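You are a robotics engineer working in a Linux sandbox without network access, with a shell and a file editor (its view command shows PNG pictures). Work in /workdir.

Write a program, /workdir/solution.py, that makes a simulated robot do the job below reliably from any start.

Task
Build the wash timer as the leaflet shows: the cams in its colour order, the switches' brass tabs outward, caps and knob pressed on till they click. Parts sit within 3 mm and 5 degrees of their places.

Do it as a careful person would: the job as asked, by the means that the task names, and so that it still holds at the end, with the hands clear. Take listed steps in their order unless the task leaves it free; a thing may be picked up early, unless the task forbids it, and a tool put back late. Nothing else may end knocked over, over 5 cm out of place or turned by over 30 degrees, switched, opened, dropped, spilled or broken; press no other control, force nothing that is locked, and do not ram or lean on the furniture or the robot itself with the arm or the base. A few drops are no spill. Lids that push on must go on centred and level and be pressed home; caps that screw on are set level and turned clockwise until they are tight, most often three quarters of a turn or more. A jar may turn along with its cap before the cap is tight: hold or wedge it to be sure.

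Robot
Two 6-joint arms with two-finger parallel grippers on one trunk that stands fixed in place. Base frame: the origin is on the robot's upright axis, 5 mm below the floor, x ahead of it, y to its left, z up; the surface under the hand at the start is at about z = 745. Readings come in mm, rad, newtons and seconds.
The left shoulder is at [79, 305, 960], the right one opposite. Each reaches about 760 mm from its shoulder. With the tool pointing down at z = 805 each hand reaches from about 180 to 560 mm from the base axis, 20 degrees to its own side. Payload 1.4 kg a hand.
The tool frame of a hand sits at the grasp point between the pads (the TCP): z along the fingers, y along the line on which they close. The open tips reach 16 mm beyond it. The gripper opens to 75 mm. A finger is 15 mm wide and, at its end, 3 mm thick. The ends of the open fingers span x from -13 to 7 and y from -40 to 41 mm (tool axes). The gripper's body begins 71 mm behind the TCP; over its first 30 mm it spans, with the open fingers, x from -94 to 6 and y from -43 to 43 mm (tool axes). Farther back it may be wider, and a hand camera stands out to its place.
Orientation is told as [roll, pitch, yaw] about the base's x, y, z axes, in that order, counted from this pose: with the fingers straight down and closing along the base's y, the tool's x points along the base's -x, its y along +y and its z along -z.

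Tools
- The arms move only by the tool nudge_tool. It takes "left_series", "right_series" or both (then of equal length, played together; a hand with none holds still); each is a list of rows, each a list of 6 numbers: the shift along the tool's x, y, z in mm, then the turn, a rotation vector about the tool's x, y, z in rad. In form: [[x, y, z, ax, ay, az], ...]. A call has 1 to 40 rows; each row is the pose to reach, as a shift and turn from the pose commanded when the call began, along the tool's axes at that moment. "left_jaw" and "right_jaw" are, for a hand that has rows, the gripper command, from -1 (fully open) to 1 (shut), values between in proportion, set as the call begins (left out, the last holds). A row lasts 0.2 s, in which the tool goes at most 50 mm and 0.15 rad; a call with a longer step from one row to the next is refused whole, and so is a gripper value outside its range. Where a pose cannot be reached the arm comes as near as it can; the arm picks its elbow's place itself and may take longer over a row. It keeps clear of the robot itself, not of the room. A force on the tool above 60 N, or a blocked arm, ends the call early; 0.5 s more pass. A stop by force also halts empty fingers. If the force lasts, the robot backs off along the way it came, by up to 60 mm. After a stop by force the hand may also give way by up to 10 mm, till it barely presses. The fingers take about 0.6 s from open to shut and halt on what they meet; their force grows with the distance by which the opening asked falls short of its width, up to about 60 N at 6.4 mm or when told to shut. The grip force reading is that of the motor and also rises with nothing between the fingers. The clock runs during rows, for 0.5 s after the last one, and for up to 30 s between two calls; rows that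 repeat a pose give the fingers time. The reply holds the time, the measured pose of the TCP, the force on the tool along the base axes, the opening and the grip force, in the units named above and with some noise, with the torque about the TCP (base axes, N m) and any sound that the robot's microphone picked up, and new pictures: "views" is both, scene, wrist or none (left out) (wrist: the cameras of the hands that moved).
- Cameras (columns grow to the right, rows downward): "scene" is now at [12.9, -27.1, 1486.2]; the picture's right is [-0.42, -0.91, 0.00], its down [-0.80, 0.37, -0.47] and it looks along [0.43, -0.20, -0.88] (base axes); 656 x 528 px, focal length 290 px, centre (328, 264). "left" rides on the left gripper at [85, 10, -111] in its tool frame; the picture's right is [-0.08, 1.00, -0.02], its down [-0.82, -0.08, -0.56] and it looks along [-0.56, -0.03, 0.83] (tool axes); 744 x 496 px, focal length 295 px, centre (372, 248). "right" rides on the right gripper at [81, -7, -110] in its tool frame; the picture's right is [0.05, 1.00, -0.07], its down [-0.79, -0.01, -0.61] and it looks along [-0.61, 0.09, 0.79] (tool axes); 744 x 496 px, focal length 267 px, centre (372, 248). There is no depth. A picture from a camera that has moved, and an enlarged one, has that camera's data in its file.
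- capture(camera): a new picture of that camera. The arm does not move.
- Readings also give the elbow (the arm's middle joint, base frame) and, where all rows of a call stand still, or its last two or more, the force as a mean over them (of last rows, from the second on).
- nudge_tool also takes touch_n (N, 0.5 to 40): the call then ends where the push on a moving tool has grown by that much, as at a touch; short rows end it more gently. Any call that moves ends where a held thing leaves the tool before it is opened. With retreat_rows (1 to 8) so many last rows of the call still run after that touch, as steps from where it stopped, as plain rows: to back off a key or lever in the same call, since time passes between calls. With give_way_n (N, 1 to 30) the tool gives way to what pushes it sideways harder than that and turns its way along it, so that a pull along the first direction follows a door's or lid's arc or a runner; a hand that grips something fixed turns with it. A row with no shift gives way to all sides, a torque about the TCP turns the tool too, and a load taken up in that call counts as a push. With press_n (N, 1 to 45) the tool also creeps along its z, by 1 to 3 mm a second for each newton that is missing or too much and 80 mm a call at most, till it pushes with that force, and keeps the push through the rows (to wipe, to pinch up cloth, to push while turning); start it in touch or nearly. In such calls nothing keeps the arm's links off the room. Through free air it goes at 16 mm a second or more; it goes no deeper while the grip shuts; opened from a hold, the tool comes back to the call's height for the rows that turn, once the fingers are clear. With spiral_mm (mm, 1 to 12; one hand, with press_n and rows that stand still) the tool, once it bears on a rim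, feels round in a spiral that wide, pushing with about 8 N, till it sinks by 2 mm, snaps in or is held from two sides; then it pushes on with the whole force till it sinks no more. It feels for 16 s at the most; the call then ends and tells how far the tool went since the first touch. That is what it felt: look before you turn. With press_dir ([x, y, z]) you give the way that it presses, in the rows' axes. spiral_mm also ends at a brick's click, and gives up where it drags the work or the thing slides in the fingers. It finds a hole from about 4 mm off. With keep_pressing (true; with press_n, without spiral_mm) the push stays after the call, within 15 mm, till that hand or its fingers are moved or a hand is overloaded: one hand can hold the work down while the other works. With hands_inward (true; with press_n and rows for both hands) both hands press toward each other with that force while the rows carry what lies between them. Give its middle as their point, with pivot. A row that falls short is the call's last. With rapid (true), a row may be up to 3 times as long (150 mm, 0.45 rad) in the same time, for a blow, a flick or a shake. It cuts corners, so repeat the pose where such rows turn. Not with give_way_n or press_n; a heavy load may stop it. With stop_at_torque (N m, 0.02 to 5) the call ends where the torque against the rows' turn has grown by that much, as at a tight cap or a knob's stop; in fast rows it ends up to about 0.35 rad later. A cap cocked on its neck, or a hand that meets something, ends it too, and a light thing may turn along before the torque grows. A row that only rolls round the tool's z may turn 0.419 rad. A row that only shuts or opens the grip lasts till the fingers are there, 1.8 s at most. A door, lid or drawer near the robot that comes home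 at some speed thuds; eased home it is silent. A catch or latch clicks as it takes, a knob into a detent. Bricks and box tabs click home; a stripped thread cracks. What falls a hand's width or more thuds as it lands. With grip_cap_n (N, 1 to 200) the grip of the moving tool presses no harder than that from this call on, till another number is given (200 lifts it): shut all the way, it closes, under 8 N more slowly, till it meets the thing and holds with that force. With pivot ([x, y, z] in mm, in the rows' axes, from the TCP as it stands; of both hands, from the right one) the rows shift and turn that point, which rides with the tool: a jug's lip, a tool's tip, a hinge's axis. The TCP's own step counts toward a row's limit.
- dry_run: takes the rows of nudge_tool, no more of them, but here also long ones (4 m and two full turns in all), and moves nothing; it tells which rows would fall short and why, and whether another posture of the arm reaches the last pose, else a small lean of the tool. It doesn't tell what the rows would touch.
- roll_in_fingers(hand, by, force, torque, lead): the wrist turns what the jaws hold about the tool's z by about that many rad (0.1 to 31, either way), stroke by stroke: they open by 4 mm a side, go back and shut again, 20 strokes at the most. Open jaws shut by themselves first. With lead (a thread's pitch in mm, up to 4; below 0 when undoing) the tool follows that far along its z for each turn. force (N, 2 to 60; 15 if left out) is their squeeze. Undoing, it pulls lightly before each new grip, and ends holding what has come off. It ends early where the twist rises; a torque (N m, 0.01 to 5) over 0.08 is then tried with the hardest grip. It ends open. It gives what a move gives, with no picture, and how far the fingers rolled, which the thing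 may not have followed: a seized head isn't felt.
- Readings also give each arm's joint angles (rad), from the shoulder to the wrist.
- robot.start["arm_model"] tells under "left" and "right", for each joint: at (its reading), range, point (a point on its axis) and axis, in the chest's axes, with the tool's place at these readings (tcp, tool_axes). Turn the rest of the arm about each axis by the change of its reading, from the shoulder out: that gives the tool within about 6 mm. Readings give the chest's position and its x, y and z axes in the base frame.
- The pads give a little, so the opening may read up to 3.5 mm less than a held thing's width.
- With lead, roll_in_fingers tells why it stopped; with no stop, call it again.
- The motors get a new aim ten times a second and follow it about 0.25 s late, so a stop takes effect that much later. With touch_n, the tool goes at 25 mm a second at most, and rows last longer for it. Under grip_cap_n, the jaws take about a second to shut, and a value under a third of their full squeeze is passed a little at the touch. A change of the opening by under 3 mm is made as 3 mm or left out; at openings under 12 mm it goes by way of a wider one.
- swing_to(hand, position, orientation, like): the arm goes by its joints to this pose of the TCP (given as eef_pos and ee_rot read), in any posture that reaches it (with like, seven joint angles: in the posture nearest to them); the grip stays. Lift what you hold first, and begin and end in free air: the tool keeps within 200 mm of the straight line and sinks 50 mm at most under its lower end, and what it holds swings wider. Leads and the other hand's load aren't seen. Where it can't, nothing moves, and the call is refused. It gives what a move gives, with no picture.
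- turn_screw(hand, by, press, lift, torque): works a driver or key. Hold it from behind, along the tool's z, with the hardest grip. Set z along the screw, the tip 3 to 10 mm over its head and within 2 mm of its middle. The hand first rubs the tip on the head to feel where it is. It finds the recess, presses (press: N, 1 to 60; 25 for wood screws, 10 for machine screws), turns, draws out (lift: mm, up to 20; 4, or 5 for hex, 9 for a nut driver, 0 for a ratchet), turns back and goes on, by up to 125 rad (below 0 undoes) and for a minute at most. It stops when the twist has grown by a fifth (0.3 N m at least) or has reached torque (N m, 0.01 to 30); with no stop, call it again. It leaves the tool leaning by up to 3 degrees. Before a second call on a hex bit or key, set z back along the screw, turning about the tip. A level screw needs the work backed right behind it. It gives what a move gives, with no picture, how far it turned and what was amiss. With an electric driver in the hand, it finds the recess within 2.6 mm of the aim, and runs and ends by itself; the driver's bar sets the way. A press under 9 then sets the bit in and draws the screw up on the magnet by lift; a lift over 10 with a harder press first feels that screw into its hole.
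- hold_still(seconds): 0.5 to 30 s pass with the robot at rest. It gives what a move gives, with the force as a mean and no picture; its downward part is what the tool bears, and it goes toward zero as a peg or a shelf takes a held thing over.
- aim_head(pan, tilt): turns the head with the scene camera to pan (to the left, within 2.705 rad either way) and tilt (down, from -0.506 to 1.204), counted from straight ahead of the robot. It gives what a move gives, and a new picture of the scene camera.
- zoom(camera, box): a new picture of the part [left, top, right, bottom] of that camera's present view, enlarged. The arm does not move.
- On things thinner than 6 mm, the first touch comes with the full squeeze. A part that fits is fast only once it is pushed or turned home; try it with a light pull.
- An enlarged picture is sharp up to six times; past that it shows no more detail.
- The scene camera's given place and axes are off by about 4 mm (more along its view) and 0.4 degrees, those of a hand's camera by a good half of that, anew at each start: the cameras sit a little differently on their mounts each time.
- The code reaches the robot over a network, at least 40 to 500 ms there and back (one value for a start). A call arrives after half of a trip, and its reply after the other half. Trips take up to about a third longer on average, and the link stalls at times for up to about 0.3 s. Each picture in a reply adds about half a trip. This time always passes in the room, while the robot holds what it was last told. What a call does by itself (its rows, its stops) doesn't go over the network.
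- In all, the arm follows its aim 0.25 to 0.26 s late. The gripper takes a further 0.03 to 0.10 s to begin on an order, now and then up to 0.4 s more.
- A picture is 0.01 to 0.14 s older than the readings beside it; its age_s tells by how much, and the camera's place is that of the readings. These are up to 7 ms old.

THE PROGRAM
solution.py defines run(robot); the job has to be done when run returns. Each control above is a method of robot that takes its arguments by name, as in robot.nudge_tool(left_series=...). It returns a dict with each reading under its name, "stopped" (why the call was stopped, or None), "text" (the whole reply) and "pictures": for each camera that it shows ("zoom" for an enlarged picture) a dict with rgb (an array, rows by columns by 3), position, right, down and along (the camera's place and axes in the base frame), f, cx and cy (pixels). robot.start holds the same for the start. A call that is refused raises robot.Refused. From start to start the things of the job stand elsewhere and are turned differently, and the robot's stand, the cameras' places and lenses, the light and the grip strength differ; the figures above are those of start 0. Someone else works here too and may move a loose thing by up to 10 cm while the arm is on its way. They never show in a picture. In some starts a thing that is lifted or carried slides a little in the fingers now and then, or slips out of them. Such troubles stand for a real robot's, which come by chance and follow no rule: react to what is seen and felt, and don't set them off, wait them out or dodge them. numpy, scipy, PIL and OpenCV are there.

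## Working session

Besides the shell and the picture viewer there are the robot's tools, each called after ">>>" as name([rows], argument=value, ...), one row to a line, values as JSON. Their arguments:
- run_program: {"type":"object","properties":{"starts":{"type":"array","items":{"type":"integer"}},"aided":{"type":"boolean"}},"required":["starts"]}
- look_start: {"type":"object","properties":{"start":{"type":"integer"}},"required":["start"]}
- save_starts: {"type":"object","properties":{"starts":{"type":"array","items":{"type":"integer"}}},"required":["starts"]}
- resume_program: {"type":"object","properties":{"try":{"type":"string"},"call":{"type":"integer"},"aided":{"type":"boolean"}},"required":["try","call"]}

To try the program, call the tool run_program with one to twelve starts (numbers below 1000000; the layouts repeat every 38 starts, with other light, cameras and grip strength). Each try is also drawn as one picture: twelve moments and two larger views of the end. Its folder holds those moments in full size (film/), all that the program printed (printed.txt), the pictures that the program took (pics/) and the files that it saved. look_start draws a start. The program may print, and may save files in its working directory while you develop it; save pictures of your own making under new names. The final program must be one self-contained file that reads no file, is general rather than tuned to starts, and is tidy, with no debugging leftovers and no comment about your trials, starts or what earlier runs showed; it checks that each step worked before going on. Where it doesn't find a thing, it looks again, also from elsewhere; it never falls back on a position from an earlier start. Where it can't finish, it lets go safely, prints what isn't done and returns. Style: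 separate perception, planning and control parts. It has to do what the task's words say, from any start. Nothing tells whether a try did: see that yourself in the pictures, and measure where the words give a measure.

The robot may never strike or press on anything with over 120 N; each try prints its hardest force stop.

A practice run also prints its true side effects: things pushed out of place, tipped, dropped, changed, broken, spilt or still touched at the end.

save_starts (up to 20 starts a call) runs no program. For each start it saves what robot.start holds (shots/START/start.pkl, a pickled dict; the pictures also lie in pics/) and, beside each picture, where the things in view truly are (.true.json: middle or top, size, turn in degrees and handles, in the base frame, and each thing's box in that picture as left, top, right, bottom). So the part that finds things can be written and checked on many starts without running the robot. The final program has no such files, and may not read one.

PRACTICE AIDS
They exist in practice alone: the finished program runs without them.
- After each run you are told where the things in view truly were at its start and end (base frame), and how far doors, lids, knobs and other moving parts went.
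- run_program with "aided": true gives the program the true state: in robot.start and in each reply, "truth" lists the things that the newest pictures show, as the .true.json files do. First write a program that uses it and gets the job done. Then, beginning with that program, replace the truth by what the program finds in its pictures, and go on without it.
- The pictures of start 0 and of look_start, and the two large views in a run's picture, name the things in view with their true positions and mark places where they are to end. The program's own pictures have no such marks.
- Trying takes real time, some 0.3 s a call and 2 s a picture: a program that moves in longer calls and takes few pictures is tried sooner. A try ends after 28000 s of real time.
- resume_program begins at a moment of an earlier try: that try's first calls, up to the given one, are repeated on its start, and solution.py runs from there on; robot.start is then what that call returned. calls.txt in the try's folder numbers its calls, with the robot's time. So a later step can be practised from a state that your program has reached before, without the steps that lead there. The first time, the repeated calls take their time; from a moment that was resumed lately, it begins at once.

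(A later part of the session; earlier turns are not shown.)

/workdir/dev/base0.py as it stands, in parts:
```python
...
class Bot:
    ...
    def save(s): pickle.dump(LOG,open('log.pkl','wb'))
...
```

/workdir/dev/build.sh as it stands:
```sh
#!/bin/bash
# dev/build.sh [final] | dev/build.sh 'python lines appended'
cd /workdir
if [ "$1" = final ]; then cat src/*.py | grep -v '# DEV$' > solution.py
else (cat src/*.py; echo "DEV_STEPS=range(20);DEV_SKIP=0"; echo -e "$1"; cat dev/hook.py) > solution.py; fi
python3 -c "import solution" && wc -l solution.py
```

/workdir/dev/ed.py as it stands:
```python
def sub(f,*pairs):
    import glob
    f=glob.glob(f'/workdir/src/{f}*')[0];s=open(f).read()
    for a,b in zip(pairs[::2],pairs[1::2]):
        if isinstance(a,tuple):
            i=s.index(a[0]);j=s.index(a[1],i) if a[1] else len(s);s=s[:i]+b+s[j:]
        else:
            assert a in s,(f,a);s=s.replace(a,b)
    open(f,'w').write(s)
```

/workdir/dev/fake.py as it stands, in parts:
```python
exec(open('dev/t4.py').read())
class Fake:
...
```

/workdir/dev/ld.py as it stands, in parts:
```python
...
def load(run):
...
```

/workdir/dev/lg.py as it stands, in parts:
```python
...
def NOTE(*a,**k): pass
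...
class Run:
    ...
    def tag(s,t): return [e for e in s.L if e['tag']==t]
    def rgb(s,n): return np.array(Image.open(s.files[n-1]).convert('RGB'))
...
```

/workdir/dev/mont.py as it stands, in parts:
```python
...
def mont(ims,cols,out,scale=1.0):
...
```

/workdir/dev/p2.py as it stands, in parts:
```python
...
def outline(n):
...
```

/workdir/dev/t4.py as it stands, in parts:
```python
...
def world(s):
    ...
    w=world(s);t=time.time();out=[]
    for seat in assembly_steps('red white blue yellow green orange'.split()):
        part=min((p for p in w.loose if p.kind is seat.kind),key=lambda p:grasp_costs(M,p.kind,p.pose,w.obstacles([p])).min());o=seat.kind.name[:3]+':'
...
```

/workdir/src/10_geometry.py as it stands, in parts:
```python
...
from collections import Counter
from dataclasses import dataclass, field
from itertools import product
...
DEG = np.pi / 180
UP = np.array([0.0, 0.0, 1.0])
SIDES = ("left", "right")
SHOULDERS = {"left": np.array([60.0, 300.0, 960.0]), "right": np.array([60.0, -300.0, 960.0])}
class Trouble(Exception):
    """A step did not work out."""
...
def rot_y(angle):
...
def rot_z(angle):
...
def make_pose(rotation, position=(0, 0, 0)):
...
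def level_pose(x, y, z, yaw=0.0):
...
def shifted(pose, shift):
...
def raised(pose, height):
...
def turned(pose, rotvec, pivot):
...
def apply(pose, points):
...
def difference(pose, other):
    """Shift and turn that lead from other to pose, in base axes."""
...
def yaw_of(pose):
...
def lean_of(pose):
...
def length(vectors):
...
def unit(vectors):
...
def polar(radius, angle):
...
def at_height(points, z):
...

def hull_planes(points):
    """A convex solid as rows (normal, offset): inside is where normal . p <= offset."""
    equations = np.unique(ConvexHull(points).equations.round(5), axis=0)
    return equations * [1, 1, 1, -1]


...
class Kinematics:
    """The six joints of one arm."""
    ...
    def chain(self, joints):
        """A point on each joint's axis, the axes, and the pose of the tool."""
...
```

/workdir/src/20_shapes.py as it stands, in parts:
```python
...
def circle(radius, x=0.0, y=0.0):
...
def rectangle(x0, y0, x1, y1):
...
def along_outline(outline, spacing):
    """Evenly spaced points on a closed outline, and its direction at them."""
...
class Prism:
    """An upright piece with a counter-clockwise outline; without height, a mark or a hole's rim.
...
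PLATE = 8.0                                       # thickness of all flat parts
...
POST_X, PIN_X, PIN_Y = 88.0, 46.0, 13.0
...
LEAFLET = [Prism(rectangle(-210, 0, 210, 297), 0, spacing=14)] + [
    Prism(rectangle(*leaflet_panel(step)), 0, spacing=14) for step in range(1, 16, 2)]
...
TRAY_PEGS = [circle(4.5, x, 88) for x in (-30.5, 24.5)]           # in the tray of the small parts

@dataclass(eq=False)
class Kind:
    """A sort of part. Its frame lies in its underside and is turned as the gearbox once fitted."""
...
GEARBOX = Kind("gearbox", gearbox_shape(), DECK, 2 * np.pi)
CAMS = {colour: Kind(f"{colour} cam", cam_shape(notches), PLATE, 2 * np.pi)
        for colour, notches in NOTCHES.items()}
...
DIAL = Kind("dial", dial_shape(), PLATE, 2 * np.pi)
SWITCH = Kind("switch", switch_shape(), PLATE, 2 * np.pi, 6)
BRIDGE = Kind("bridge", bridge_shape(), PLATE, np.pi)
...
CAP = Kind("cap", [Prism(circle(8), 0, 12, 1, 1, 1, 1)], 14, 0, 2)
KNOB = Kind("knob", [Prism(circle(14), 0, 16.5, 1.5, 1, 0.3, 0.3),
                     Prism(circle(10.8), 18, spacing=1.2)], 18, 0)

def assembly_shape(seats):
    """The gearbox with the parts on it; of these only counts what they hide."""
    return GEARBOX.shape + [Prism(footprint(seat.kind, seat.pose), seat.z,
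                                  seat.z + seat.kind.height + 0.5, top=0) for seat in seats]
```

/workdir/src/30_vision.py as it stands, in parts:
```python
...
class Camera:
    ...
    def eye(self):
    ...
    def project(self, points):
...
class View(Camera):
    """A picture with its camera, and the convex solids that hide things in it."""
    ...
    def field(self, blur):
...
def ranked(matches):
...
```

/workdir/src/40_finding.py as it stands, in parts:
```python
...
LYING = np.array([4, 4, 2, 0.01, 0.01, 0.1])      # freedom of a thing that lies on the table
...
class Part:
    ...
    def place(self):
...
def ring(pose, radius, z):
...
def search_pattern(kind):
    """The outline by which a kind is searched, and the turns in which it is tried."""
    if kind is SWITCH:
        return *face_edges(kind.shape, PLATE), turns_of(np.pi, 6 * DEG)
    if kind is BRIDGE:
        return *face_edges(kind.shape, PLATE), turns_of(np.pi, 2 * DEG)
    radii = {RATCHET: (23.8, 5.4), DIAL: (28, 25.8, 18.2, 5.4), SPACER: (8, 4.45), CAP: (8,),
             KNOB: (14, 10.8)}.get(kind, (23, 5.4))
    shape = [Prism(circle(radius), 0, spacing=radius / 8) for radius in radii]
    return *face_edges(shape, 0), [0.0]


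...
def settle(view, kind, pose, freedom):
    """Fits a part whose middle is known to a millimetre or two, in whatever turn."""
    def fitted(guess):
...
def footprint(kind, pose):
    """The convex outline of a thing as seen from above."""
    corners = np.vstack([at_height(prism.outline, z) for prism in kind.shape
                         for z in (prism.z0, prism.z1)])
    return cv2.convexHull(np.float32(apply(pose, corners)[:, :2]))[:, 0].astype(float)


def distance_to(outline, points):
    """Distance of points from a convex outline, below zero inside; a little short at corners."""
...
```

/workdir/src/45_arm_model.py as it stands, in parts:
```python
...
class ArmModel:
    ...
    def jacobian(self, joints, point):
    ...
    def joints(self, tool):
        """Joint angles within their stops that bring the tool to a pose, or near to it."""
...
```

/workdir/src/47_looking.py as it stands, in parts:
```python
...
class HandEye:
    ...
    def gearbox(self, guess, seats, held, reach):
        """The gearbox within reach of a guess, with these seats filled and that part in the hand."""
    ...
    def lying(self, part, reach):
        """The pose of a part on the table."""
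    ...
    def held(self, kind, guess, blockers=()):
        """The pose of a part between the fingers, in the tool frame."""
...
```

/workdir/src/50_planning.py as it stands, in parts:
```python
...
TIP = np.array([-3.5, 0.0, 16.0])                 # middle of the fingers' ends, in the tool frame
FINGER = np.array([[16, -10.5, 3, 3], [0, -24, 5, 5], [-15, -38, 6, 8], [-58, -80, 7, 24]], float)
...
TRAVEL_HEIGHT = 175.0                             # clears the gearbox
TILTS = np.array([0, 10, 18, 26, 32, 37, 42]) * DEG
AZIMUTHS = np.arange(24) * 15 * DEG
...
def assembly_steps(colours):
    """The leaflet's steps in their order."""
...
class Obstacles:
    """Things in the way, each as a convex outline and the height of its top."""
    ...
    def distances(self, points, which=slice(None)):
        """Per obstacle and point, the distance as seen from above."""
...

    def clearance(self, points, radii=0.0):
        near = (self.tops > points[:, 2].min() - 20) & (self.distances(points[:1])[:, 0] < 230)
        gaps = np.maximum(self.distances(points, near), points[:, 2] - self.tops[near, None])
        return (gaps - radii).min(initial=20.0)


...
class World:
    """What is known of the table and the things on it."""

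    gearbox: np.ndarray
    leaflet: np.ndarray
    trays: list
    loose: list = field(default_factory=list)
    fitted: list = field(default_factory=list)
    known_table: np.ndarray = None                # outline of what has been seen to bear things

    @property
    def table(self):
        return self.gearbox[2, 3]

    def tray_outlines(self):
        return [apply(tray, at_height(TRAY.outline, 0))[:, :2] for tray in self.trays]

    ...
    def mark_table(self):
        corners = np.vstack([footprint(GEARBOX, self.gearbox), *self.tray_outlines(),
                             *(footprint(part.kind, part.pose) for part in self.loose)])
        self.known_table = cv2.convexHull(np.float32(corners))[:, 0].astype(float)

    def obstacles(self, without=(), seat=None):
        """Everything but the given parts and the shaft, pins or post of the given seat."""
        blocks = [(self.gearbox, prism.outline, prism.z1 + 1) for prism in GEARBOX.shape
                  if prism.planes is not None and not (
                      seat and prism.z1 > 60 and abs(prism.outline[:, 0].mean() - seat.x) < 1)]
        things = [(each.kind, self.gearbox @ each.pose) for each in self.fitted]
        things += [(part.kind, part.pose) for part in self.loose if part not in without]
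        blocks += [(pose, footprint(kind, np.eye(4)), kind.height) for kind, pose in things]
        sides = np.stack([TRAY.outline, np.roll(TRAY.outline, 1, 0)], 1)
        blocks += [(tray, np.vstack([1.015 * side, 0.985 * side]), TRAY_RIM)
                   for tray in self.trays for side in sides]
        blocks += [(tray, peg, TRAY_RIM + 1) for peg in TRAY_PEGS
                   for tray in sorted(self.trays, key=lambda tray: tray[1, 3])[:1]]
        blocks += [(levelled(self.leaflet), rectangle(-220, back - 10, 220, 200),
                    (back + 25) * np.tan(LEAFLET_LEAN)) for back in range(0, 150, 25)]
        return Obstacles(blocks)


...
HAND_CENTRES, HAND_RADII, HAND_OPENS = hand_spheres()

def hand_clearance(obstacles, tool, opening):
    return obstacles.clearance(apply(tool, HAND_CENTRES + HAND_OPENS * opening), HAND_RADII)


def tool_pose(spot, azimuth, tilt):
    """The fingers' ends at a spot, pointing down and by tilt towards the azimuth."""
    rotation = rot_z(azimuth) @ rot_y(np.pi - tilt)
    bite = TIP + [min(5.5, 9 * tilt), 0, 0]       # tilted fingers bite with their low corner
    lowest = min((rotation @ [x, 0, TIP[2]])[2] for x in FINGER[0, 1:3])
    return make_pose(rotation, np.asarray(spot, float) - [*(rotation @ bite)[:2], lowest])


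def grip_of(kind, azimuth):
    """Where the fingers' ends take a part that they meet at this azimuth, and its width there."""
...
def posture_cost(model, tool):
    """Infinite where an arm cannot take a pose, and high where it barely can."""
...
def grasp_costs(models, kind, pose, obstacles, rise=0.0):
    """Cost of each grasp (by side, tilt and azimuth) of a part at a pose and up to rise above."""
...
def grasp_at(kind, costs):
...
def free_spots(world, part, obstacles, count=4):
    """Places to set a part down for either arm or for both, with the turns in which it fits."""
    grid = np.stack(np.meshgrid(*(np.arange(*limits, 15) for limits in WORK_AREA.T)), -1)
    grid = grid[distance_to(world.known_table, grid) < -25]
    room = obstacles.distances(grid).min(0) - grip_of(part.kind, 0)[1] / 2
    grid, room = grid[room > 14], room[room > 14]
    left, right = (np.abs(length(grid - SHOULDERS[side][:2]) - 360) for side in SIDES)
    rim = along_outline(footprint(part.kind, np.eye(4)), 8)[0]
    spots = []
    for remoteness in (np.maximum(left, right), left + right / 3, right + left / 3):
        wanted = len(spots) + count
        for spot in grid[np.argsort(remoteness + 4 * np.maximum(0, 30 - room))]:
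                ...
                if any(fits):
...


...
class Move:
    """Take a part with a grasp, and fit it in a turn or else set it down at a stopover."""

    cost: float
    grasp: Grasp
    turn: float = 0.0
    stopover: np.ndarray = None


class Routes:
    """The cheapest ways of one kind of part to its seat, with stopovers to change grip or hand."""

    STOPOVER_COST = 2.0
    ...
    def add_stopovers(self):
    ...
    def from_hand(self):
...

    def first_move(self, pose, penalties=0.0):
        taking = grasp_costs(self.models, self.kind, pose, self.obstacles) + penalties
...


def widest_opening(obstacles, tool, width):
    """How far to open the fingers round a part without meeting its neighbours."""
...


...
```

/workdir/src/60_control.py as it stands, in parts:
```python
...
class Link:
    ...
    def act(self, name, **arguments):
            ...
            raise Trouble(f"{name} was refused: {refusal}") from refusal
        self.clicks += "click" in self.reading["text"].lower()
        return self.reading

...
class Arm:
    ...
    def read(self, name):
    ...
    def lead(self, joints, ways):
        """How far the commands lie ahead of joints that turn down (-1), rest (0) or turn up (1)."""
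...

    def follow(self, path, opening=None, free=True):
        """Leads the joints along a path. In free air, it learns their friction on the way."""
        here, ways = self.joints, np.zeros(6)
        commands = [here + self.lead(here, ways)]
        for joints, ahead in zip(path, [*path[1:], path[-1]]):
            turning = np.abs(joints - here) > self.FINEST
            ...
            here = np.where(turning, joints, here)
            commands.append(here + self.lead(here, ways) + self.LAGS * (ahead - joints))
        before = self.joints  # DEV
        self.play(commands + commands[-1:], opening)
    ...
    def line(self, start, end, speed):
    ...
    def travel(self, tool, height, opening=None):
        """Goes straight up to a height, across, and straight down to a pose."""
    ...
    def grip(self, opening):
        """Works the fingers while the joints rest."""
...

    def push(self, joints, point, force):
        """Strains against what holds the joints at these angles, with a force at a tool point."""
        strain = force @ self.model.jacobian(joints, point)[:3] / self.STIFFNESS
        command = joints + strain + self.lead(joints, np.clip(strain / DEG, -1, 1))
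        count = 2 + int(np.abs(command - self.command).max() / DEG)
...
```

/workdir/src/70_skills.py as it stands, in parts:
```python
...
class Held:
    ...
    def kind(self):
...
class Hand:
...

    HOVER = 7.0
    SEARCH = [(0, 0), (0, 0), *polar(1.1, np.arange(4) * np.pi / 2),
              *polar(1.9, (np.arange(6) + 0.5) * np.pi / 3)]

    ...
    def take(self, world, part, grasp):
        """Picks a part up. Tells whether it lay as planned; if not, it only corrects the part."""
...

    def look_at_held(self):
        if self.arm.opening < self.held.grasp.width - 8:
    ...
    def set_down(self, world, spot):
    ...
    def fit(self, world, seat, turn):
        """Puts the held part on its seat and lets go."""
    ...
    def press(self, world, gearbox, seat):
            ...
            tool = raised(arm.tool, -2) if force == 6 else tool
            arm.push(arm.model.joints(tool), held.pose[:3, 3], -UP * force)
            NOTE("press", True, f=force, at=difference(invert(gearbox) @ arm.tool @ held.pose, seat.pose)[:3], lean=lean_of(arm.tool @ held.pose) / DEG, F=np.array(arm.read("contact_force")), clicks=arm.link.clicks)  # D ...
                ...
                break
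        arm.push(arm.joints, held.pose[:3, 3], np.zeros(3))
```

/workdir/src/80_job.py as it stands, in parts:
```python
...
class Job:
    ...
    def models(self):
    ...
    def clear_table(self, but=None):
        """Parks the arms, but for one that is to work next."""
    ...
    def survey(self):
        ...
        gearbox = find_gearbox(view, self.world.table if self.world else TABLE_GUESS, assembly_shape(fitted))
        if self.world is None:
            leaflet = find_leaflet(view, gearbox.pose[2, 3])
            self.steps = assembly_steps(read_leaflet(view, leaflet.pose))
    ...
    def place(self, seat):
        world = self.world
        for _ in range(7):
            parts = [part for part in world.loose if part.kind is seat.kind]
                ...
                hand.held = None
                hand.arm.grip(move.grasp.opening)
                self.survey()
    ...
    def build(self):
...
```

View /workdir/tmp/m.png

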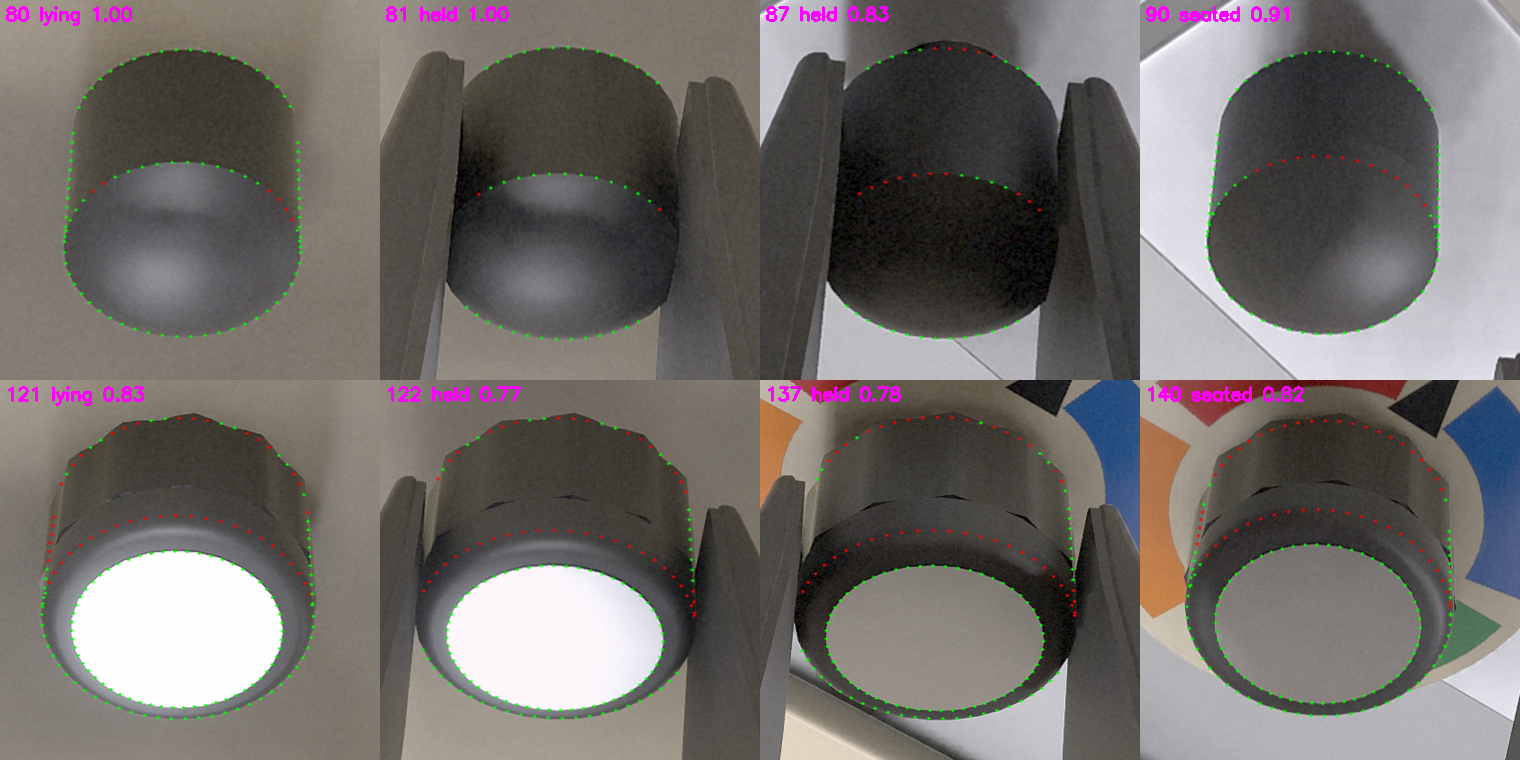

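```bash
cd /workdir
python3 - <<'EOF'
exec(open('dev/lg.py').read())
def show(r,ns,side):
  R=Run(r)
  for e in R.tag('call'):
    if e['n'] in ns:
        q=np.delete(e['reply'][side+'_joint angles'],2);P,A,T=Kinematics(side).chain(q);print(e['n'],q/DEG,'tcp',T[:3,3].round(),'cam',apply(T,[95,0,-117]).round(),'elbow',P[2].round(),'w',P[3].round())
show('011:12',(159,160,161,162,186,210,234,235),'left');show('010:13',(47,49),'right');show('010:19',(49,51,53),'right')
st=pickle.load(open('shots/13/start.pkl','rb'))
R=Run('011:13');c=[e for e in R.tag('call') if e['name']=='capture'][0]['reply']['pictures']['scene'];v=View(dict(c,rgb=R.rgb(1)))
I=R.rgb(1).copy()
for x in range(-100,301,100):
  for y in range(-600,601,100):
    for z,col in((893,(255,0,0)),): cv2.circle(I,tuple(int(a) for a in v.project([x,y,z])),2,col,-1)
Image.fromarray(I).save('tmp/m.png')
EOF
```

```text
Traceback (most recent call last):
  File "<stdin>", line 7, in <module>
  File "<stdin>", line 6, in show
KeyError: 'left_joint angles'
```

View /workdir/tmp/m.png

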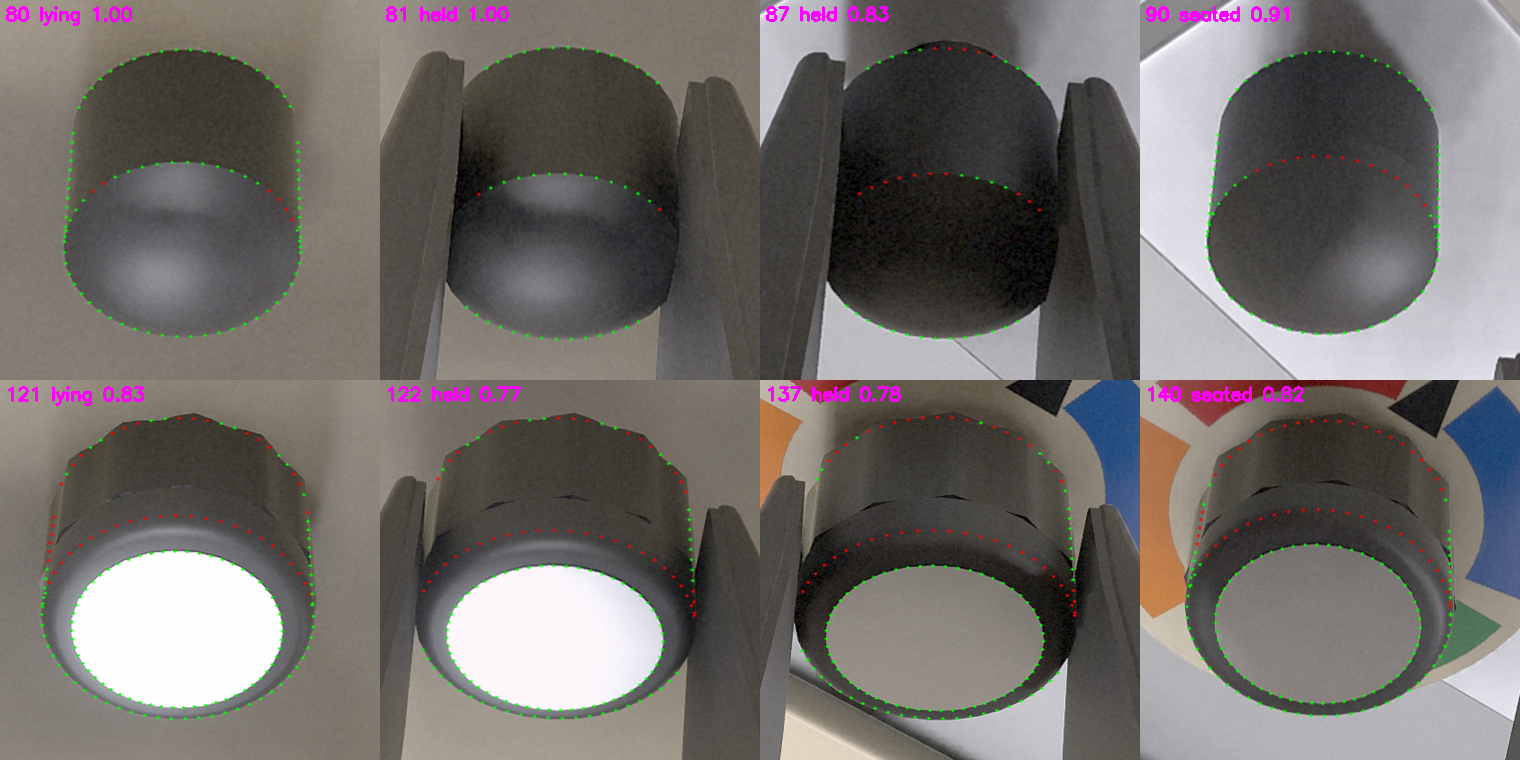

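```bash
cd /workdir && python3 - <<'EOF'
exec(open('dev/lg.py').read())
def show(r,ns,side):
  R=Run(r)
  for e in R.tag('follow'):
    if e['n'] in ns:
      for k,q in(('at',e['after']),('cmd',e['goal']+e['lead'])):
        P,A,T=Kinematics(side).chain(q);print(e['n'],k,(q/DEG).round(),'tcp',T[:3,3].round(),'cam',apply(T,[95,0,-117]).round(),'elbow',P[2].round(),'w',P[3].round())
show('011:12',(161,162,186,234),'left');show('010:13',(47,49),'right');show('010:19',(49,),'right')
R=Run('011:13');c=[e for e in R.tag('call') if e['name']=='capture'][0]['reply']['pictures']['scene'];v=View(dict(c,rgb=R.rgb(1)))
I=R.rgb(1).copy()
for x in range(-100,301,100):
  for y in range(-600,601,100):
    for z,col in((893,(255,0,0)),): cv2.circle(I,tuple(int(a) for a in v.project([x,y,z])),2,col,-1)
Image.fromarray(I).save('tmp/m.png')
EOF
```

```text
161 at [65. 63. 52. 61. 97. 66.] tcp [ 253. -163.  783.] cam [ 143. -163.  886.] elbow [ 168.   68. 1079.] w [ 272. -156. 1028.]
161 cmd [65. 65. 53. 60. 96. 66.] tcp [ 252. -158.  766.] cam [ 144. -161.  871.] elbow [ 170.   66. 1072.] w [ 275. -156. 1010.]
47 at [ -7. -30. 131.  50.  78. -18.] tcp [ 277. -308.  968.] cam [ 141. -343. 1021.] elbow [ -50. -286. 1189.] w [ 200. -318. 1199.]
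47 cmd [ -7. -30. 132.  49.  79. -17.] tcp [ 277. -307.  965.] cam [ 140. -340. 1017.] elbow [ -52. -286. 1188.] w [ 198. -317. 1195.]
49 at [ 20. -43. 135.  60.  82. -11.] tcp [ 209. -230.  974.] cam [  93. -308. 1029.] elbow [ -89. -353. 1154.] w [ 143. -270. 1205.]
49 cmd [ 55. -59. 140.  70.  87.  -2.] tcp [ 114. -211.  962.] cam [  41. -330. 1019.] elbow [ -59. -467. 1098.] w [  76. -277. 1194.]
49 at [  7. -55. 146.  70.  71. -36.] tcp [ 151. -259.  929.] cam [  60. -362.  991.] elbow [-135. -326. 1110.] w [ 108. -294. 1167.]
49 cmd [ 12. -58. 149.  68.  73. -32.] tcp [ 146. -256.  920.] cam [  55. -358.  981.] elbow [-140. -341. 1099.] w [ 100. -292. 1157.]
```

View /workdir/tmp/m.png

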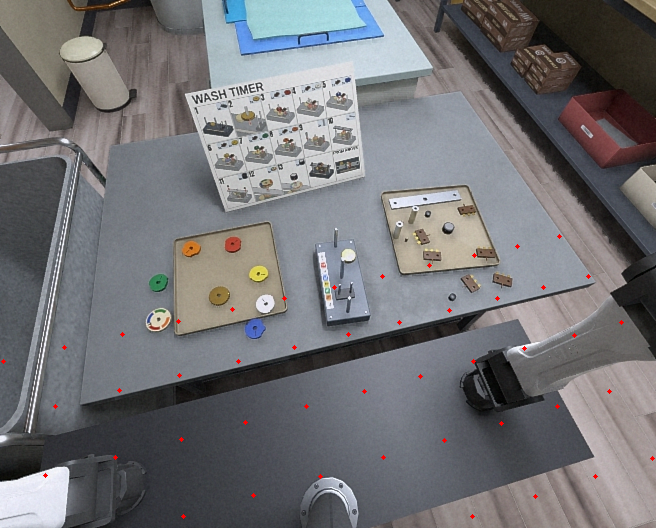

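```bash
cd /workdir && python3 - <<'EOF'
exec(open('dev/ed.py').read())
sub('20',('KNOB = Kind','def assembly_shape'),'''KNOB = Kind("knob", [Prism(circle(14.6), 0, 11, 1.5, 0, 0.3),
                     Prism(circle(14.2), 11, 16.3, 1.5, 0.3),
                     Prism(circle(11), 18, spacing=1.2)], 18, 0)


''')
sub('40','KNOB: (14, 10.8)','KNOB: (14.2, 11)')
sub('50','TILTS = np.array','''BASE_PLATE = (np.eye(4), rectangle(-120, -470, 178, 470), 910.0)      # of the robot, with a margin
TILTS = np.array''',
('    def clearance(self','@dataclass\nclass World'),'''    def gaps(self, points, radii=0.0):
        """Per obstacle, how far it is from the nearest of some spheres; 20 stands for far."""
        near = (self.tops > points[:, 2].min() - 20) & (self.distances(points[:1])[:, 0] < 230)
        apart = np.maximum(self.distances(points, near), points[:, 2] - self.tops[near, None])
        gaps = np.full(len(near), 20.0)
        gaps[near] = (apart - radii).min(1, initial=20.0)
        return gaps


''',
'''    known_table: np''','''    reserved: list = field(default_factory=list)  # outlines within which nothing is set down
    known_table: np''',
('    def obstacles(self','        sides = np.stack'),'''    def obstacles(self, without=(), seat=None):
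        """Everything but the given parts and the shaft, pins or post of a seat; loose parts first."""
        things = [(part.kind, part.pose) for part in self.loose if part not in without]
        things += [(each.kind, self.gearbox @ each.pose) for each in self.fitted]
        blocks = [(pose, footprint(kind, np.eye(4)), kind.height) for kind, pose in things]
        blocks += [(self.gearbox, prism.outline, prism.z1 + 1) for prism in GEARBOX.shape
                   if prism.planes is not None and not (
                       seat and prism.z1 > 60 and abs(prism.outline[:, 0].mean() - seat.x) < 1)]
''','return Obstacles(blocks)','return Obstacles([*blocks, BASE_PLATE])',
('def hand_clearance','def tool_pose'),'''def hand_gaps(obstacles, tool, opening):
    return obstacles.gaps(apply(tool, HAND_CENTRES + HAND_OPENS * opening), HAND_RADII)


def hand_clearance(obstacles, tool, opening):
    return hand_gaps(obstacles, tool, opening).min()


''',
'''    room = obstacles.distances(grid).min(0) - grip_of(part.kind, 0)[1] / 2
''','''    room = np.min([*obstacles.distances(grid), *(distance_to(area, grid) for area in world.reserved)],
                  0) - grip_of(part.kind, 0)[1] / 2
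''',
'''    cost: float
    grasp: Grasp
''','''    cost: float
    part: Part
    grasp: Grasp
''','''    stopover: np.ndarray = None
''','''    stopover: np.ndarray = None

    @property
    def side(self):
        return self.grasp.side
''',
('    def first_move','def widest_opening'),'''    def first_move(self, penalties=0.0, aside=False):
        """The first move on the cheapest way; with aside, on one that begins with a stopover."""
        taking = grasp_costs(self.models, self.kind, self.part.pose, self.obstacles) + penalties
        at_best = taking.min() + self.fitting.min() + self.STOPOVER_COST
        if aside or (taking + self.from_hand()).min() > at_best:
            self.add_stopovers()
        if aside:
            self.fitting[:] = np.inf
        costs = taking + self.from_hand()
        choice = (..., *np.unravel_index(costs.argmin(), costs.shape))
        fitting, setting_down = self.fitting[choice], self.setting_down[choice]
        move = Move(costs.min(), self.part, grasp_at(self.kind, costs), AZIMUTHS[fitting.argmin()])
        if setting_down.min() < fitting.min():
            spot, turn = np.unravel_index(setting_down.argmin(), setting_down.shape)
            move.stopover = self.spots[spot][0] @ level_pose(0, 0, 0, AZIMUTHS[turn])
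        return move


@dataclass
class Drag:
    """Press the shut fingers on a flat part and pull it along, to bring it within reach."""

    cost: float
    part: Part
    side: str
    rotation: np.ndarray                          # of the tool
    handle: np.ndarray                            # where the fingers press, in the part's frame
    way: np.ndarray = None

    def tool(self, pose):
        """The tool's pose when the low corner of the fingers is on the part at this pose."""
        corners = at_height(rectangle(FINGER[0, 1], -3, FINGER[0, 2], 3), TIP[2]) @ self.rotation.T
        low = corners[corners[:, 2] < corners[:, 2].min() + 1].mean(0)
        return make_pose(self.rotation, apply(pose, self.handle) - low)

    def trail(self, pose, way):
        """The part's poses every 5 mm of the way: it trails behind the fingers."""
        gyration = 0.9 * length(footprint(self.part.kind, np.eye(4))).mean()
        poses, step = [pose], 5 * unit(way)
        for _ in range(round(length(way) / 5)):
            lever = (poses[-1][:3, :3] @ self.handle) * [1, 1, 0]
            turn = np.cross(lever, step) / (gyration**2 + lever @ lever)
            poses.append(shifted(turned(poses[-1], turn, apply(poses[-1], self.handle)), step))
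        return poses


def drag_starts(models, part, obstacles):
    """For each arm and each of a flat part's holes, or its near rim, the best way to press on it."""
    for side, model in zip(SIDES, models):
        outward = unit((part.place - SHOULDERS[side]) * [1, 1, 0])
        near_rim = -(grip_of(part.kind, 0)[1] / 2 - 11) * (outward @ part.pose[:3, :3])[:2]
        handles = {BRIDGE: [(-POST_X, 0), (0, 0), (POST_X, 0)], SWITCH: [(0, -PIN_Y), (0, PIN_Y)]}
        for handle in handles.get(part.kind, [(0, 0), near_rim]):
            drags = []
            for swing, tilt, roll in product((-20, 0, 20), (30, 36, 41, 46, 50), range(-80, 81, 20)):
                rotation = (rot_z(np.arctan2(outward[1], outward[0]) + swing * DEG)
                            @ rot_y(np.pi - tilt * DEG) @ rot_z(roll * DEG))
                cost = (handle is near_rim) + (abs(swing) + abs(roll) + 3 * abs(tilt - 38)) / 80
                drag = Drag(cost, part, side, rotation, np.r_[handle, PLATE])
                tool = drag.tool(part.pose)
                drag.cost += 2 * posture_cost(model, raised(tool, 15))
                if drag.cost < np.inf and hand_clearance(obstacles, tool, 0) > 3:
                    drags.append(drag)
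            yield from sorted(drags, key=lambda drag: drag.cost)[:1]


def best_preparation(models, world, part):
    """How to make a part easy to take: cost, drag (if any), parts in the way, and the area needed."""
    others = [other for other in world.loose if other is not part]
    fixed, everything = world.obstacles(world.loose), world.obstacles([part])
    rim = at_height(along_outline(footprint(part.kind, np.eye(4)), 6)[0], 1)
    allowed = np.minimum(everything.gaps(apply(part.pose, rim)) - 2, 7)

    def option(drag, poses, touched):
        costs = grasp_costs(models, part.kind, poses[-1], fixed)
        grasp = grasp_at(part.kind, costs)
        tool = raised(poses[-1] @ grasp.pose, 3)
        touched = touched | (hand_gaps(everything, tool, grasp.opening) < 3)
        blockers = [other for other, hit in zip(others, touched) if hit]
        effort = 1 + drag.cost + length(drag.way) / 150 if drag else 0 if blockers else np.inf
        swept = np.vstack([ring(tool, 45, 0), *(apply(pose, rim) for pose in poses)])
        return effort + 3 * costs.min() + 2.5 * len(blockers), drag, blockers, outline_of(swept)

    options = [option(None, [part.pose], False)]
    for start in drag_starts(models, part, fixed) if part.kind.height == PLATE else []:
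        for heading in at_height(polar(1, AZIMUTHS), 0):
            poses, touched = start.trail(part.pose, 220 * heading)[::2], False
            for count, pose in enumerate(poses):
                tool = start.tool(pose)
                touched = (touched | (everything.gaps(apply(pose, rim)) < allowed)
                           | (hand_gaps(everything, tool, 0) < 3))
                if (touched[len(others):].any() or distance_to(world.known_table, tool[:3, 3]) > 0
                        or posture_cost(models[SIDES.index(start.side)], tool) == np.inf):
                    break
                if count > 2 and count % 2 and heading @ (SHOULDERS[start.side] - part.place) > 0:
                    drag = replace(start, way=10 * count * heading)
                    options.append(option(drag, poses[:count + 1], touched))
    return min(options, key=lambda each: each[0])


def next_action(models, world, seats, penalties=0.0):
    """The move or drag that comes next on the way to filling the first of these seats."""
    parts = [part for part in world.loose if part.kind is seats[0].kind]
    if not parts:
        raise Trouble(f"the {seats[0].kind.name} is not in sight")
    action = min((Routes(models, world, part, seats[0]).first_move(penalties) for part in parts),
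                 key=lambda move: move.cost)
    if action.cost > 5.5:
        cost, drag, blockers, area = min((best_preparation(models, world, part) for part in parts),
                                         key=lambda each: each[0])
        if cost + 2 < action.cost and not blockers:
            return drag
        cleared = replace(world, reserved=[*world.reserved, area])
        for blocker in blockers if cost + 2 < action.cost else []:
            seat = next(seat for seat in seats if seat.kind is blocker.kind)
            move = Routes(models, cleared, blocker, seat).first_move(penalties, aside=True)
            if move.cost < np.inf:
                return move
    if action.cost == np.inf:
        raise Trouble(f"the {seats[0].kind.name} is out of reach")
    return action


''',
'''        self.known_table = cv2.convexHull(np.float32(corners))[:, 0].astype(float)''','''        self.known_table = outline_of(corners)''')
sub('10','from dataclasses import dataclass, field','from dataclasses import dataclass, field, replace',
'def hull_planes','''def outline_of(points):
    """The convex outline of points as seen from above."""
    return cv2.convexHull(np.float32(points)[:, :2].copy())[:, 0].astype(float)


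def hull_planes''')
sub('40','return cv2.convexHull(np.float32(apply(pose, corners)[:, :2]))[:, 0].astype(float)','return outline_of(apply(pose, corners))')
s=open('dev/t4.py').read()
s=s[:s.index("    for seat in assembly")]+'''    seats=assembly_steps('red white blue yellow green orange'.split())
    while seats:
        seat=seats[0];o=seat.kind.name[:3]+':';part=None
        for i in range(7):
            try: m=next_action(M,w,seats)
            except Trouble: o+='XXX';break
            if isinstance(m,Drag):
                o+='(drag%s%d t%d c%.1f)'%(m.side[0],length(m.way),180-lean_of(m.rotation)/DEG,m.cost);m.part.pose=m.trail(m.part.pose,m.way)[-1];continue
            o+=('%s%d' if m.part.kind is seat.kind else '['+m.part.kind.name[:3]+'%s%d]')%(m.side[0].upper(),round(m.grasp.tilt/DEG))+'!'*int(m.cost>5.5)
            if m.stopover is None: part=m.part;break
            m.part.pose=m.stopover
        if any(c in o for c in '([X!') or m.grasp.tilt>.4: out.append(o)
        w.loose.remove(part or [p for p in w.loose if p.kind is seat.kind][0]);w.fitted.append(seats.pop(0))
    print(s,round(time.time()-t),' '.join(out),flush=True)
'''
open('dev/t4.py','w').write(s)
EOF
python3 dev/t4.py
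```

```text
0 14 gre:(dragl70 t41 c0.1)L26R10 bri:(dragr30 t36 c0.1)R0
6 10 bri:[capR18](dragr50 t36 c0.1)R32R10
7 15 pil:R32! bri:(dragr30 t36 c0.1)R32R10 cap:R32!
11 24 pil:R26 bri:[capR26](dragr130 t36 c0.1)R18L10
12 23 dia:(dragl30 t50 c0.5)L42L10
13 12 swi:(dragr30 t36 c0.1)R10R10 swi:(dragr30 t36 c0.1)R10
14 16 pil:R26!L32! bri:XXX cap:R32!
15 13 swi:(dragr30 t36 c0.1)R10 bri:(dragr30 t36 c0.1)[knoR10](dragr50 t36 c0.1)R26
16 15 swi:(dragr30 t36 c0.2)R10R10 pil:R26 bri:(dragr30 t36 c0.1)R42R10 cap:R26
17 8 pil:R26 bri:(dragr50 t36 c0.1)R10
18 5 bri:(dragr50 t36 c0.1)R37R10
19 6 swi:(dragr30 t36 c0.1)R10R10 swi:XXX bri:(dragr30 t36 c0.1)R10
```

```bash
cd /workdir && cat > dev/dw.py <<'EOF'
def draw_world(w,extra=(),S=.75):
    I=np.full((int(800*S),int(1000*S),3),255,np.uint8);y0=w.gearbox[1,3]+420
    def P(o,c,t=1): cv2.polylines(I,[np.int32(np.c_[y0-o[:,1],850-o[:,0]]*S)],True,c,t,cv2.LINE_AA)
    for o in w.tray_outlines(): P(o,(160,120,60))
    for p in TRAY_PEGS: P(apply(sorted(w.trays,key=lambda t:t[1,3])[0],at_height(p,0)),(160,120,60))
    P(w.known_table,(200,200,200));P(footprint(GEARBOX,w.gearbox),(0,0,0));P(BASE_PLATE[1],(99,99,99));P(apply(w.leaflet,at_height(LEAFLET[0].outline,0)),(0,150,0))
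    for p in w.loose: P(footprint(p.kind,p.pose),(0,0,255))
    for s in SIDES: P(circle(500,*SHOULDERS[s][:2]),(255,200,200));P(circle(5,*SHOULDERS[s][:2]),(255,0,0))
    for o in extra: P(o,(255,0,255))
    return I
EOF
python3 - <<'EOF'
import sys;sys.argv=['x']
exec(open('dev/t4.py').read());exec(open('dev/dw.py').read())
mont([draw_world(world(s)) for s in(14,19)],2,'tmp/m.png',1)
w=world(14);w.loose=[p for p in w.loose if p.kind in(BRIDGE,CAP,KNOB,DIAL)];b=[p for p in w.loose if p.kind is BRIDGE][0]
print([(d.side,d.handle,d.cost) for d in drag_starts(M,b,w.obstacles(w.loose))],best_preparation(M,w,b)[0])
EOF
```

```text
[('right', array([-88.,   0.,   8.]), np.float64(0.9608316576464191)), ('right', array([0., 0., 8.]), 0.45), ('right', array([88.,  0.,  8.]), np.float64(0.5761871657144095))] inf
```

View /workdir/tmp/m.png

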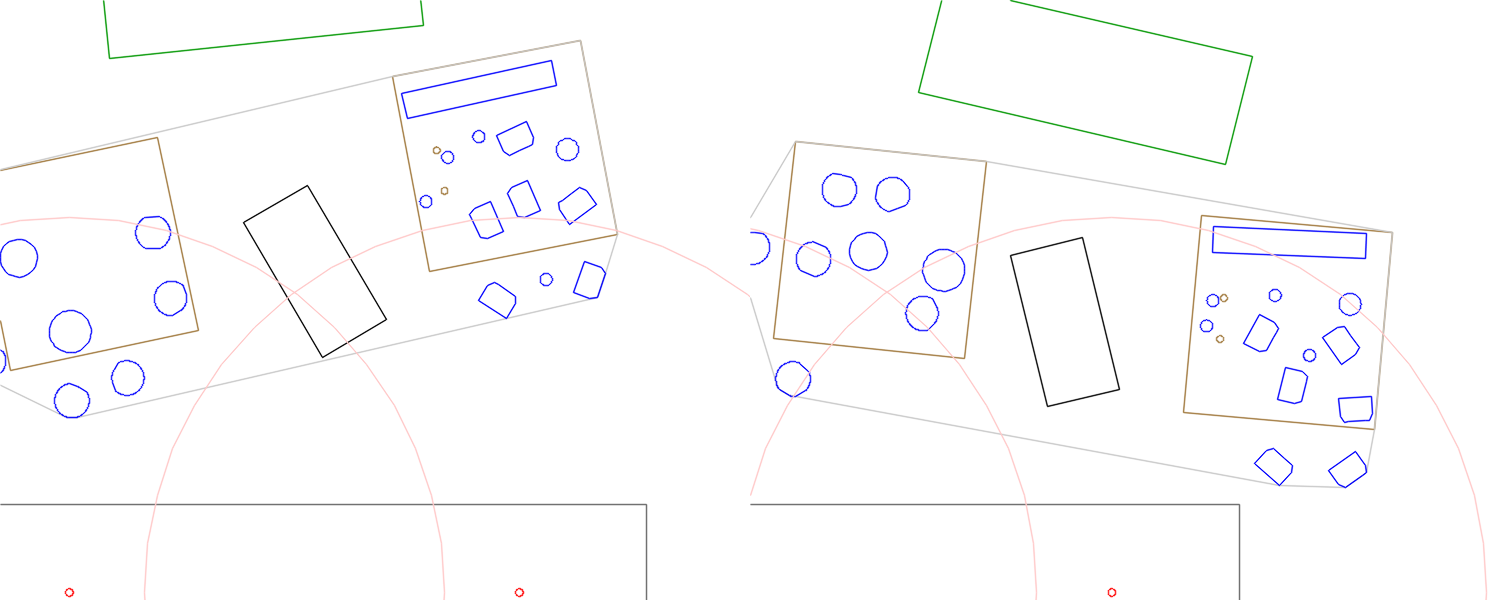

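```bash
cd /workdir && python3 - <<'EOF'
exec(open('dev/ed.py').read())
sub('50','''    allowed = np.minimum(everything.gaps(apply(part.pose, rim)) - 2, 7)
''','''    core = rim * (1 - 5 / length(rim))[:, None]     # the ends may brush along a tray's rim
    allowed = np.minimum(everything.gaps(apply(part.pose, core)) - 2, 11)
    allowed[len(others):] = np.minimum(allowed[len(others):], 1)
''','everything.gaps(apply(pose, rim)) < allowed','everything.gaps(apply(pose, core)) < allowed',
'''        touched = touched | (hand_gaps(everything, tool, grasp.opening) < 3)
''','''        if costs.min() < np.inf:
            touched, rest = touched | (hand_gaps(everything, tool, grasp.opening) < 3), costs.min()
        else:
            rest = length(poses[-1][:3, 3] - SHOULDERS[drag.side]) / 40 if drag else np.inf
''','3 * costs.min() + 2.5','3 * rest + 2.5','length(drag.way) / 150','length(drag.way) / 250',
'''        for heading in at_height(polar(1, AZIMUTHS), 0):
''','''        headings = at_height(polar(1, AZIMUTHS), 0)
        for heading in headings[headings @ unit(part.place - SHOULDERS[start.side]) < 0.3]:
''',' and heading @ (SHOULDERS[start.side] - part.place) > 0:',':')
sub('60','"click" in self.reading["text"].lower()','any(word in str(self.reading.get("heard")) for word in ("snap", "click"))',
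'''    def follow(self, path, opening=None, free=True):
        """Leads the joints along a path. In free air, it learns their friction on the way."""
        here, ways = self.joints, np.zeros(6)
        commands = [here + self.lead(here, ways)]
''','''    def strain(self, joints, force):
        """How far the commands have to lie off the joints for the fingertips to exert a force."""
        return force @ self.model.jacobian(joints, TIP)[:3] / self.STIFFNESS

    def follow(self, path, opening=None, free=True, force=(0, 0, 0)):
        """Leads the joints along a path. In free air, it learns their friction on the way."""
        here, ways = self.joints, np.zeros(6)
        commands = [here + self.lead(here, ways) + self.strain(here, force)]
''','''            commands.append(here + self.lead(here, ways) + self.LAGS * (ahead - joints))
''','''            commands.append(here + self.lead(here, ways) + self.strain(here, force)
                            + self.LAGS * (ahead - joints))
''',('    def push','        command = joints + strain'),'''    def push(self, joints, force):
        """Strains with the fingertips against what holds the joints at these angles."""
        strain = self.strain(joints, force)
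''')
sub('70','''    def look_at_held''','''    def drag(self, world, drag):
        arm, part = self.arm, drag.part
        self.travel(world, raised(drag.tool(part.pose), 55), 0)
        seen = self.eye.lying(part, 22)
        arm.move(raised(drag.tool(seen), 50), raised(drag.tool(seen), 16))
        seen = self.eye.lying(Part(part.kind, seen), 6)
        arm.settle(raised(drag.tool(seen), 6), 2.0)
        arm.move(raised(drag.tool(seen), -4), speed=20, free=False)
        start, force = arm.tool, -self.DRAG_FORCE * UP
        NOTE("on", True, miss=difference(arm.tool, drag.tool(seen)) / [1, 1, 1, DEG, DEG, DEG])  # DEV
        arm.push(arm.joints, force)
        NOTE("pressed", True, miss=difference(arm.tool, drag.tool(seen)) / [1, 1, 1, DEG, DEG, DEG])  # DEV
        arm.follow(arm.line(start, shifted(start, drag.way), 30), free=False,
                   force=force + 0.5 * self.DRAG_FORCE * unit(drag.way))
        arm.push(arm.joints, np.zeros(3))
        way = difference(arm.tool, start)[:3] * [1, 1, 0]
        NOTE("dragged", True, way=difference(arm.tool, start)[:3], asked=drag.way)  # DEV
        arm.move(raised(arm.tool, 55))
        pose = self.eye.lying(Part(part.kind, drag.trail(seen, way)[-1]), 22)
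        NOTE("trail", True, d=difference(pose, drag.trail(seen, way)[-1]) / [1, 1, 1, DEG, DEG, DEG])  # DEV
        part.pose = level_pose(*pose[:2, 3], part.place[2], yaw_of(pose))

    def look_at_held''','''    HOVER = 7.0
''','''    HOVER = 7.0
    DRAG_FORCE = 3.0
''','arm.push(arm.model.joints(tool), held.pose[:3, 3], -UP * force)','arm.push(arm.model.joints(tool), -UP * force)','arm.push(arm.joints, held.pose[:3, 3], np.zeros(3))','arm.push(arm.joints, np.zeros(3))')
sub('80',('        for _ in range(7):','            except Trouble'),'''        for _ in range(9):
            move = next_action(self.models, world, self.steps[len(world.fitted):])
            part = move.part
            hand = self.clear_table(move.side)
            try:
                if isinstance(move, Drag):
                    NOTE("drag", True, kind=part.kind.name, side=move.side, handle=move.handle, cost=move.cost, tilt=180 - lean_of(move.rotation) / DEG)  # DEV
                    hand.drag(world, move)
                    continue
                NOTE("move", True, kind=part.kind.name, side=move.grasp.side, tilt=move.grasp.tilt / DEG, cost=move.cost, stop=move.stopover is not None)  # DEV
                if not hand.take(world, part, move.grasp):
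                    continue
                if move.stopover is not None:
                    hand.set_down(world, move.stopover)
                    continue
                hand.fit(world, seat, move.turn)
                world.loose.remove(part)
                world.fitted.append(seat)
                return
''','hand.arm.grip(move.grasp.opening)','hand.arm.grip(60)',
'''        if self.world is None:
''','''        if self.world:
            gearbox = ranked([gearbox, fit(view, assembly_shape(fitted), self.world.gearbox, LYING)])[0]
        else:
''')
EOF
python3 dev/t4.py 14 19 15 12 6 11;  python3 - <<'EOF'
exec(open('/workdir/dev/lg.py').read())
R=Run('011:13');print([(k,v) for e in R.tag('call') for k,v in e['reply'].items() if 'heard' in k])
EOF
```

```text
[('heard', 'snap'), ('heard', 'snap'), ('heard', 'snap')]Traceback (most recent call last):
  File "/workdir/dev/t4.py", line 23, in <module>
    try: m=next_action(M,w,seats)
           ~~~~~~~~~~~^^^^^^^^^^^
  File "src/50_planning.py", line 411, in next_action
    cost, drag, blockers, area = min((best_preparation(models, world, part) for part in parts),
                                 ~~~^^^^^^^^^^^^^^^^^^^^^^^^^^^^^^^^^^^^^^^^^^^^^^^^^^^^^^^^^^^
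                                     key=lambda each: each[0])
                                     ^^^^^^^^^^^^^^^^^^^^^^^^^
  File "src/50_planning.py", line 411, in <genexpr>
    cost, drag, blockers, area = min((best_preparation(models, world, part) for part in parts),
                                      ~~~~~~~~~~~~~~~~^^^^^^^^^^^^^^^^^^^^^
  File "src/50_planning.py", line 385, in best_preparation
    options = [option(None, [part.pose], False)]
               ~~~~~~^^^^^^^^^^^^^^^^^^^^^^^^^^
  File "src/50_planning.py", line 380, in option
    blockers = [other for other, hit in zip(others, touched) if hit]
                                        ~~~^^^^^^^^^^^^^^^^^
TypeError: 'bool' object is not iterable
```

```bash
cd /workdir && sed -i 's/options = \[option(None, \[part.pose\], False)\]/options = [option(None, [part.pose], np.zeros(len(allowed), bool))]/' src/50_planning.py && python3 dev/t4.py 14 19 15 12 6 11
```

```text
14 18 pil:R26!L32! bri:(dragr30 t50 c0.5)(dragr30 t41 c0.1)[capR32](dragr110 t41 c0.1)R37R18 cap:L32!
19 6 swi:(dragr30 t36 c0.1)R10R10 swi:XXX bri:(dragr30 t36 c0.1)R10
15 11 swi:(dragr30 t36 c0.1)R10 bri:(dragr90 t36 c0.1)R26
12 24 dia:(dragl30 t50 c0.5)L42L10
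6 10 bri:[capR18](dragr50 t36 c0.1)R32R10
11 24 pil:R26 bri:[capR26](dragr170 t36 c0.1)R10L10
```

```bash
cd /workdir && sed -i 's/(30, 36, 41, 46, 50)/(30, 34, 38, 42, 46, 50)/; s/3 \* abs(tilt - 38)/4 * (tilt - 30)/' src/50_planning.py && python3 dev/t4.py 14 && python3 - <<'EOF'
import sys;sys.argv=['x']
exec(open('dev/t4.py').read())
w=world(19);seats=assembly_steps(list(CAMS));w.fitted=seats[:11]
for b in [p for p in w.loose if p.kind is SWITCH]:
    w2=replace(w,loose=[p for p in w.loose if p.kind is not SWITCH or p is b])
    print(b.place,yaw_of(b.pose)/DEG,Routes(M,w2,b,seats[11]).first_move().cost,[(d.side,d.handle,d.cost) for d in drag_starts(M,b,w2.obstacles(w2.loose))],best_preparation(M,w2,b)[0])
EOF
```

```text
14 18 pil:R26!L32! bri:(dragr30 t46 c1.0)(dragr30 t38 c0.5)[capR32](dragr110 t38 c0.6)R37R18 cap:L32!
[ 389.15 -603.44  753.58] -55.62850921004694 0.022220627755137064 [('right', array([  0., -13.,   8.]), 0.0), ('right', array([ 0., 13.,  8.]), 0.0)] 1.1533309416327058
[ 226.01 -514.91  749.58] -42.150661791835674 inf [] inf
[ 335.51 -537.67  753.58] -103.18963781290499 0.022220627755137064 [('right', array([  0., -13.,   8.]), np.float64(0.013071703785491332)), ('right', array([ 0., 13.,  8.]), 0.0)] 1.1533309416327058
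[ 226.15 -613.64  749.58] -145.07227307534538 0.022220627755137064 [('right', array([  0., -13.,   8.]), np.float64(0.2524300314224376)), ('right', array([ 0., 13.,  8.]), 0.25)] 1.4033309416327058
[ 406.43 -496.69  753.58] -118.03334585184008 0.022220627755137064 [('right', array([  0., -13.,   8.]), 0.0), ('right', array([ 0., 13.,  8.]), 0.0)] 1.1533309416327056
[ 308.54 -625.35  753.58] -175.34778086215894 inf [('right', array([  0., -13.,   8.]), 0.0), ('right', array([ 0., 13.,  8.]), 0.0)] 1.1533309416327058
```

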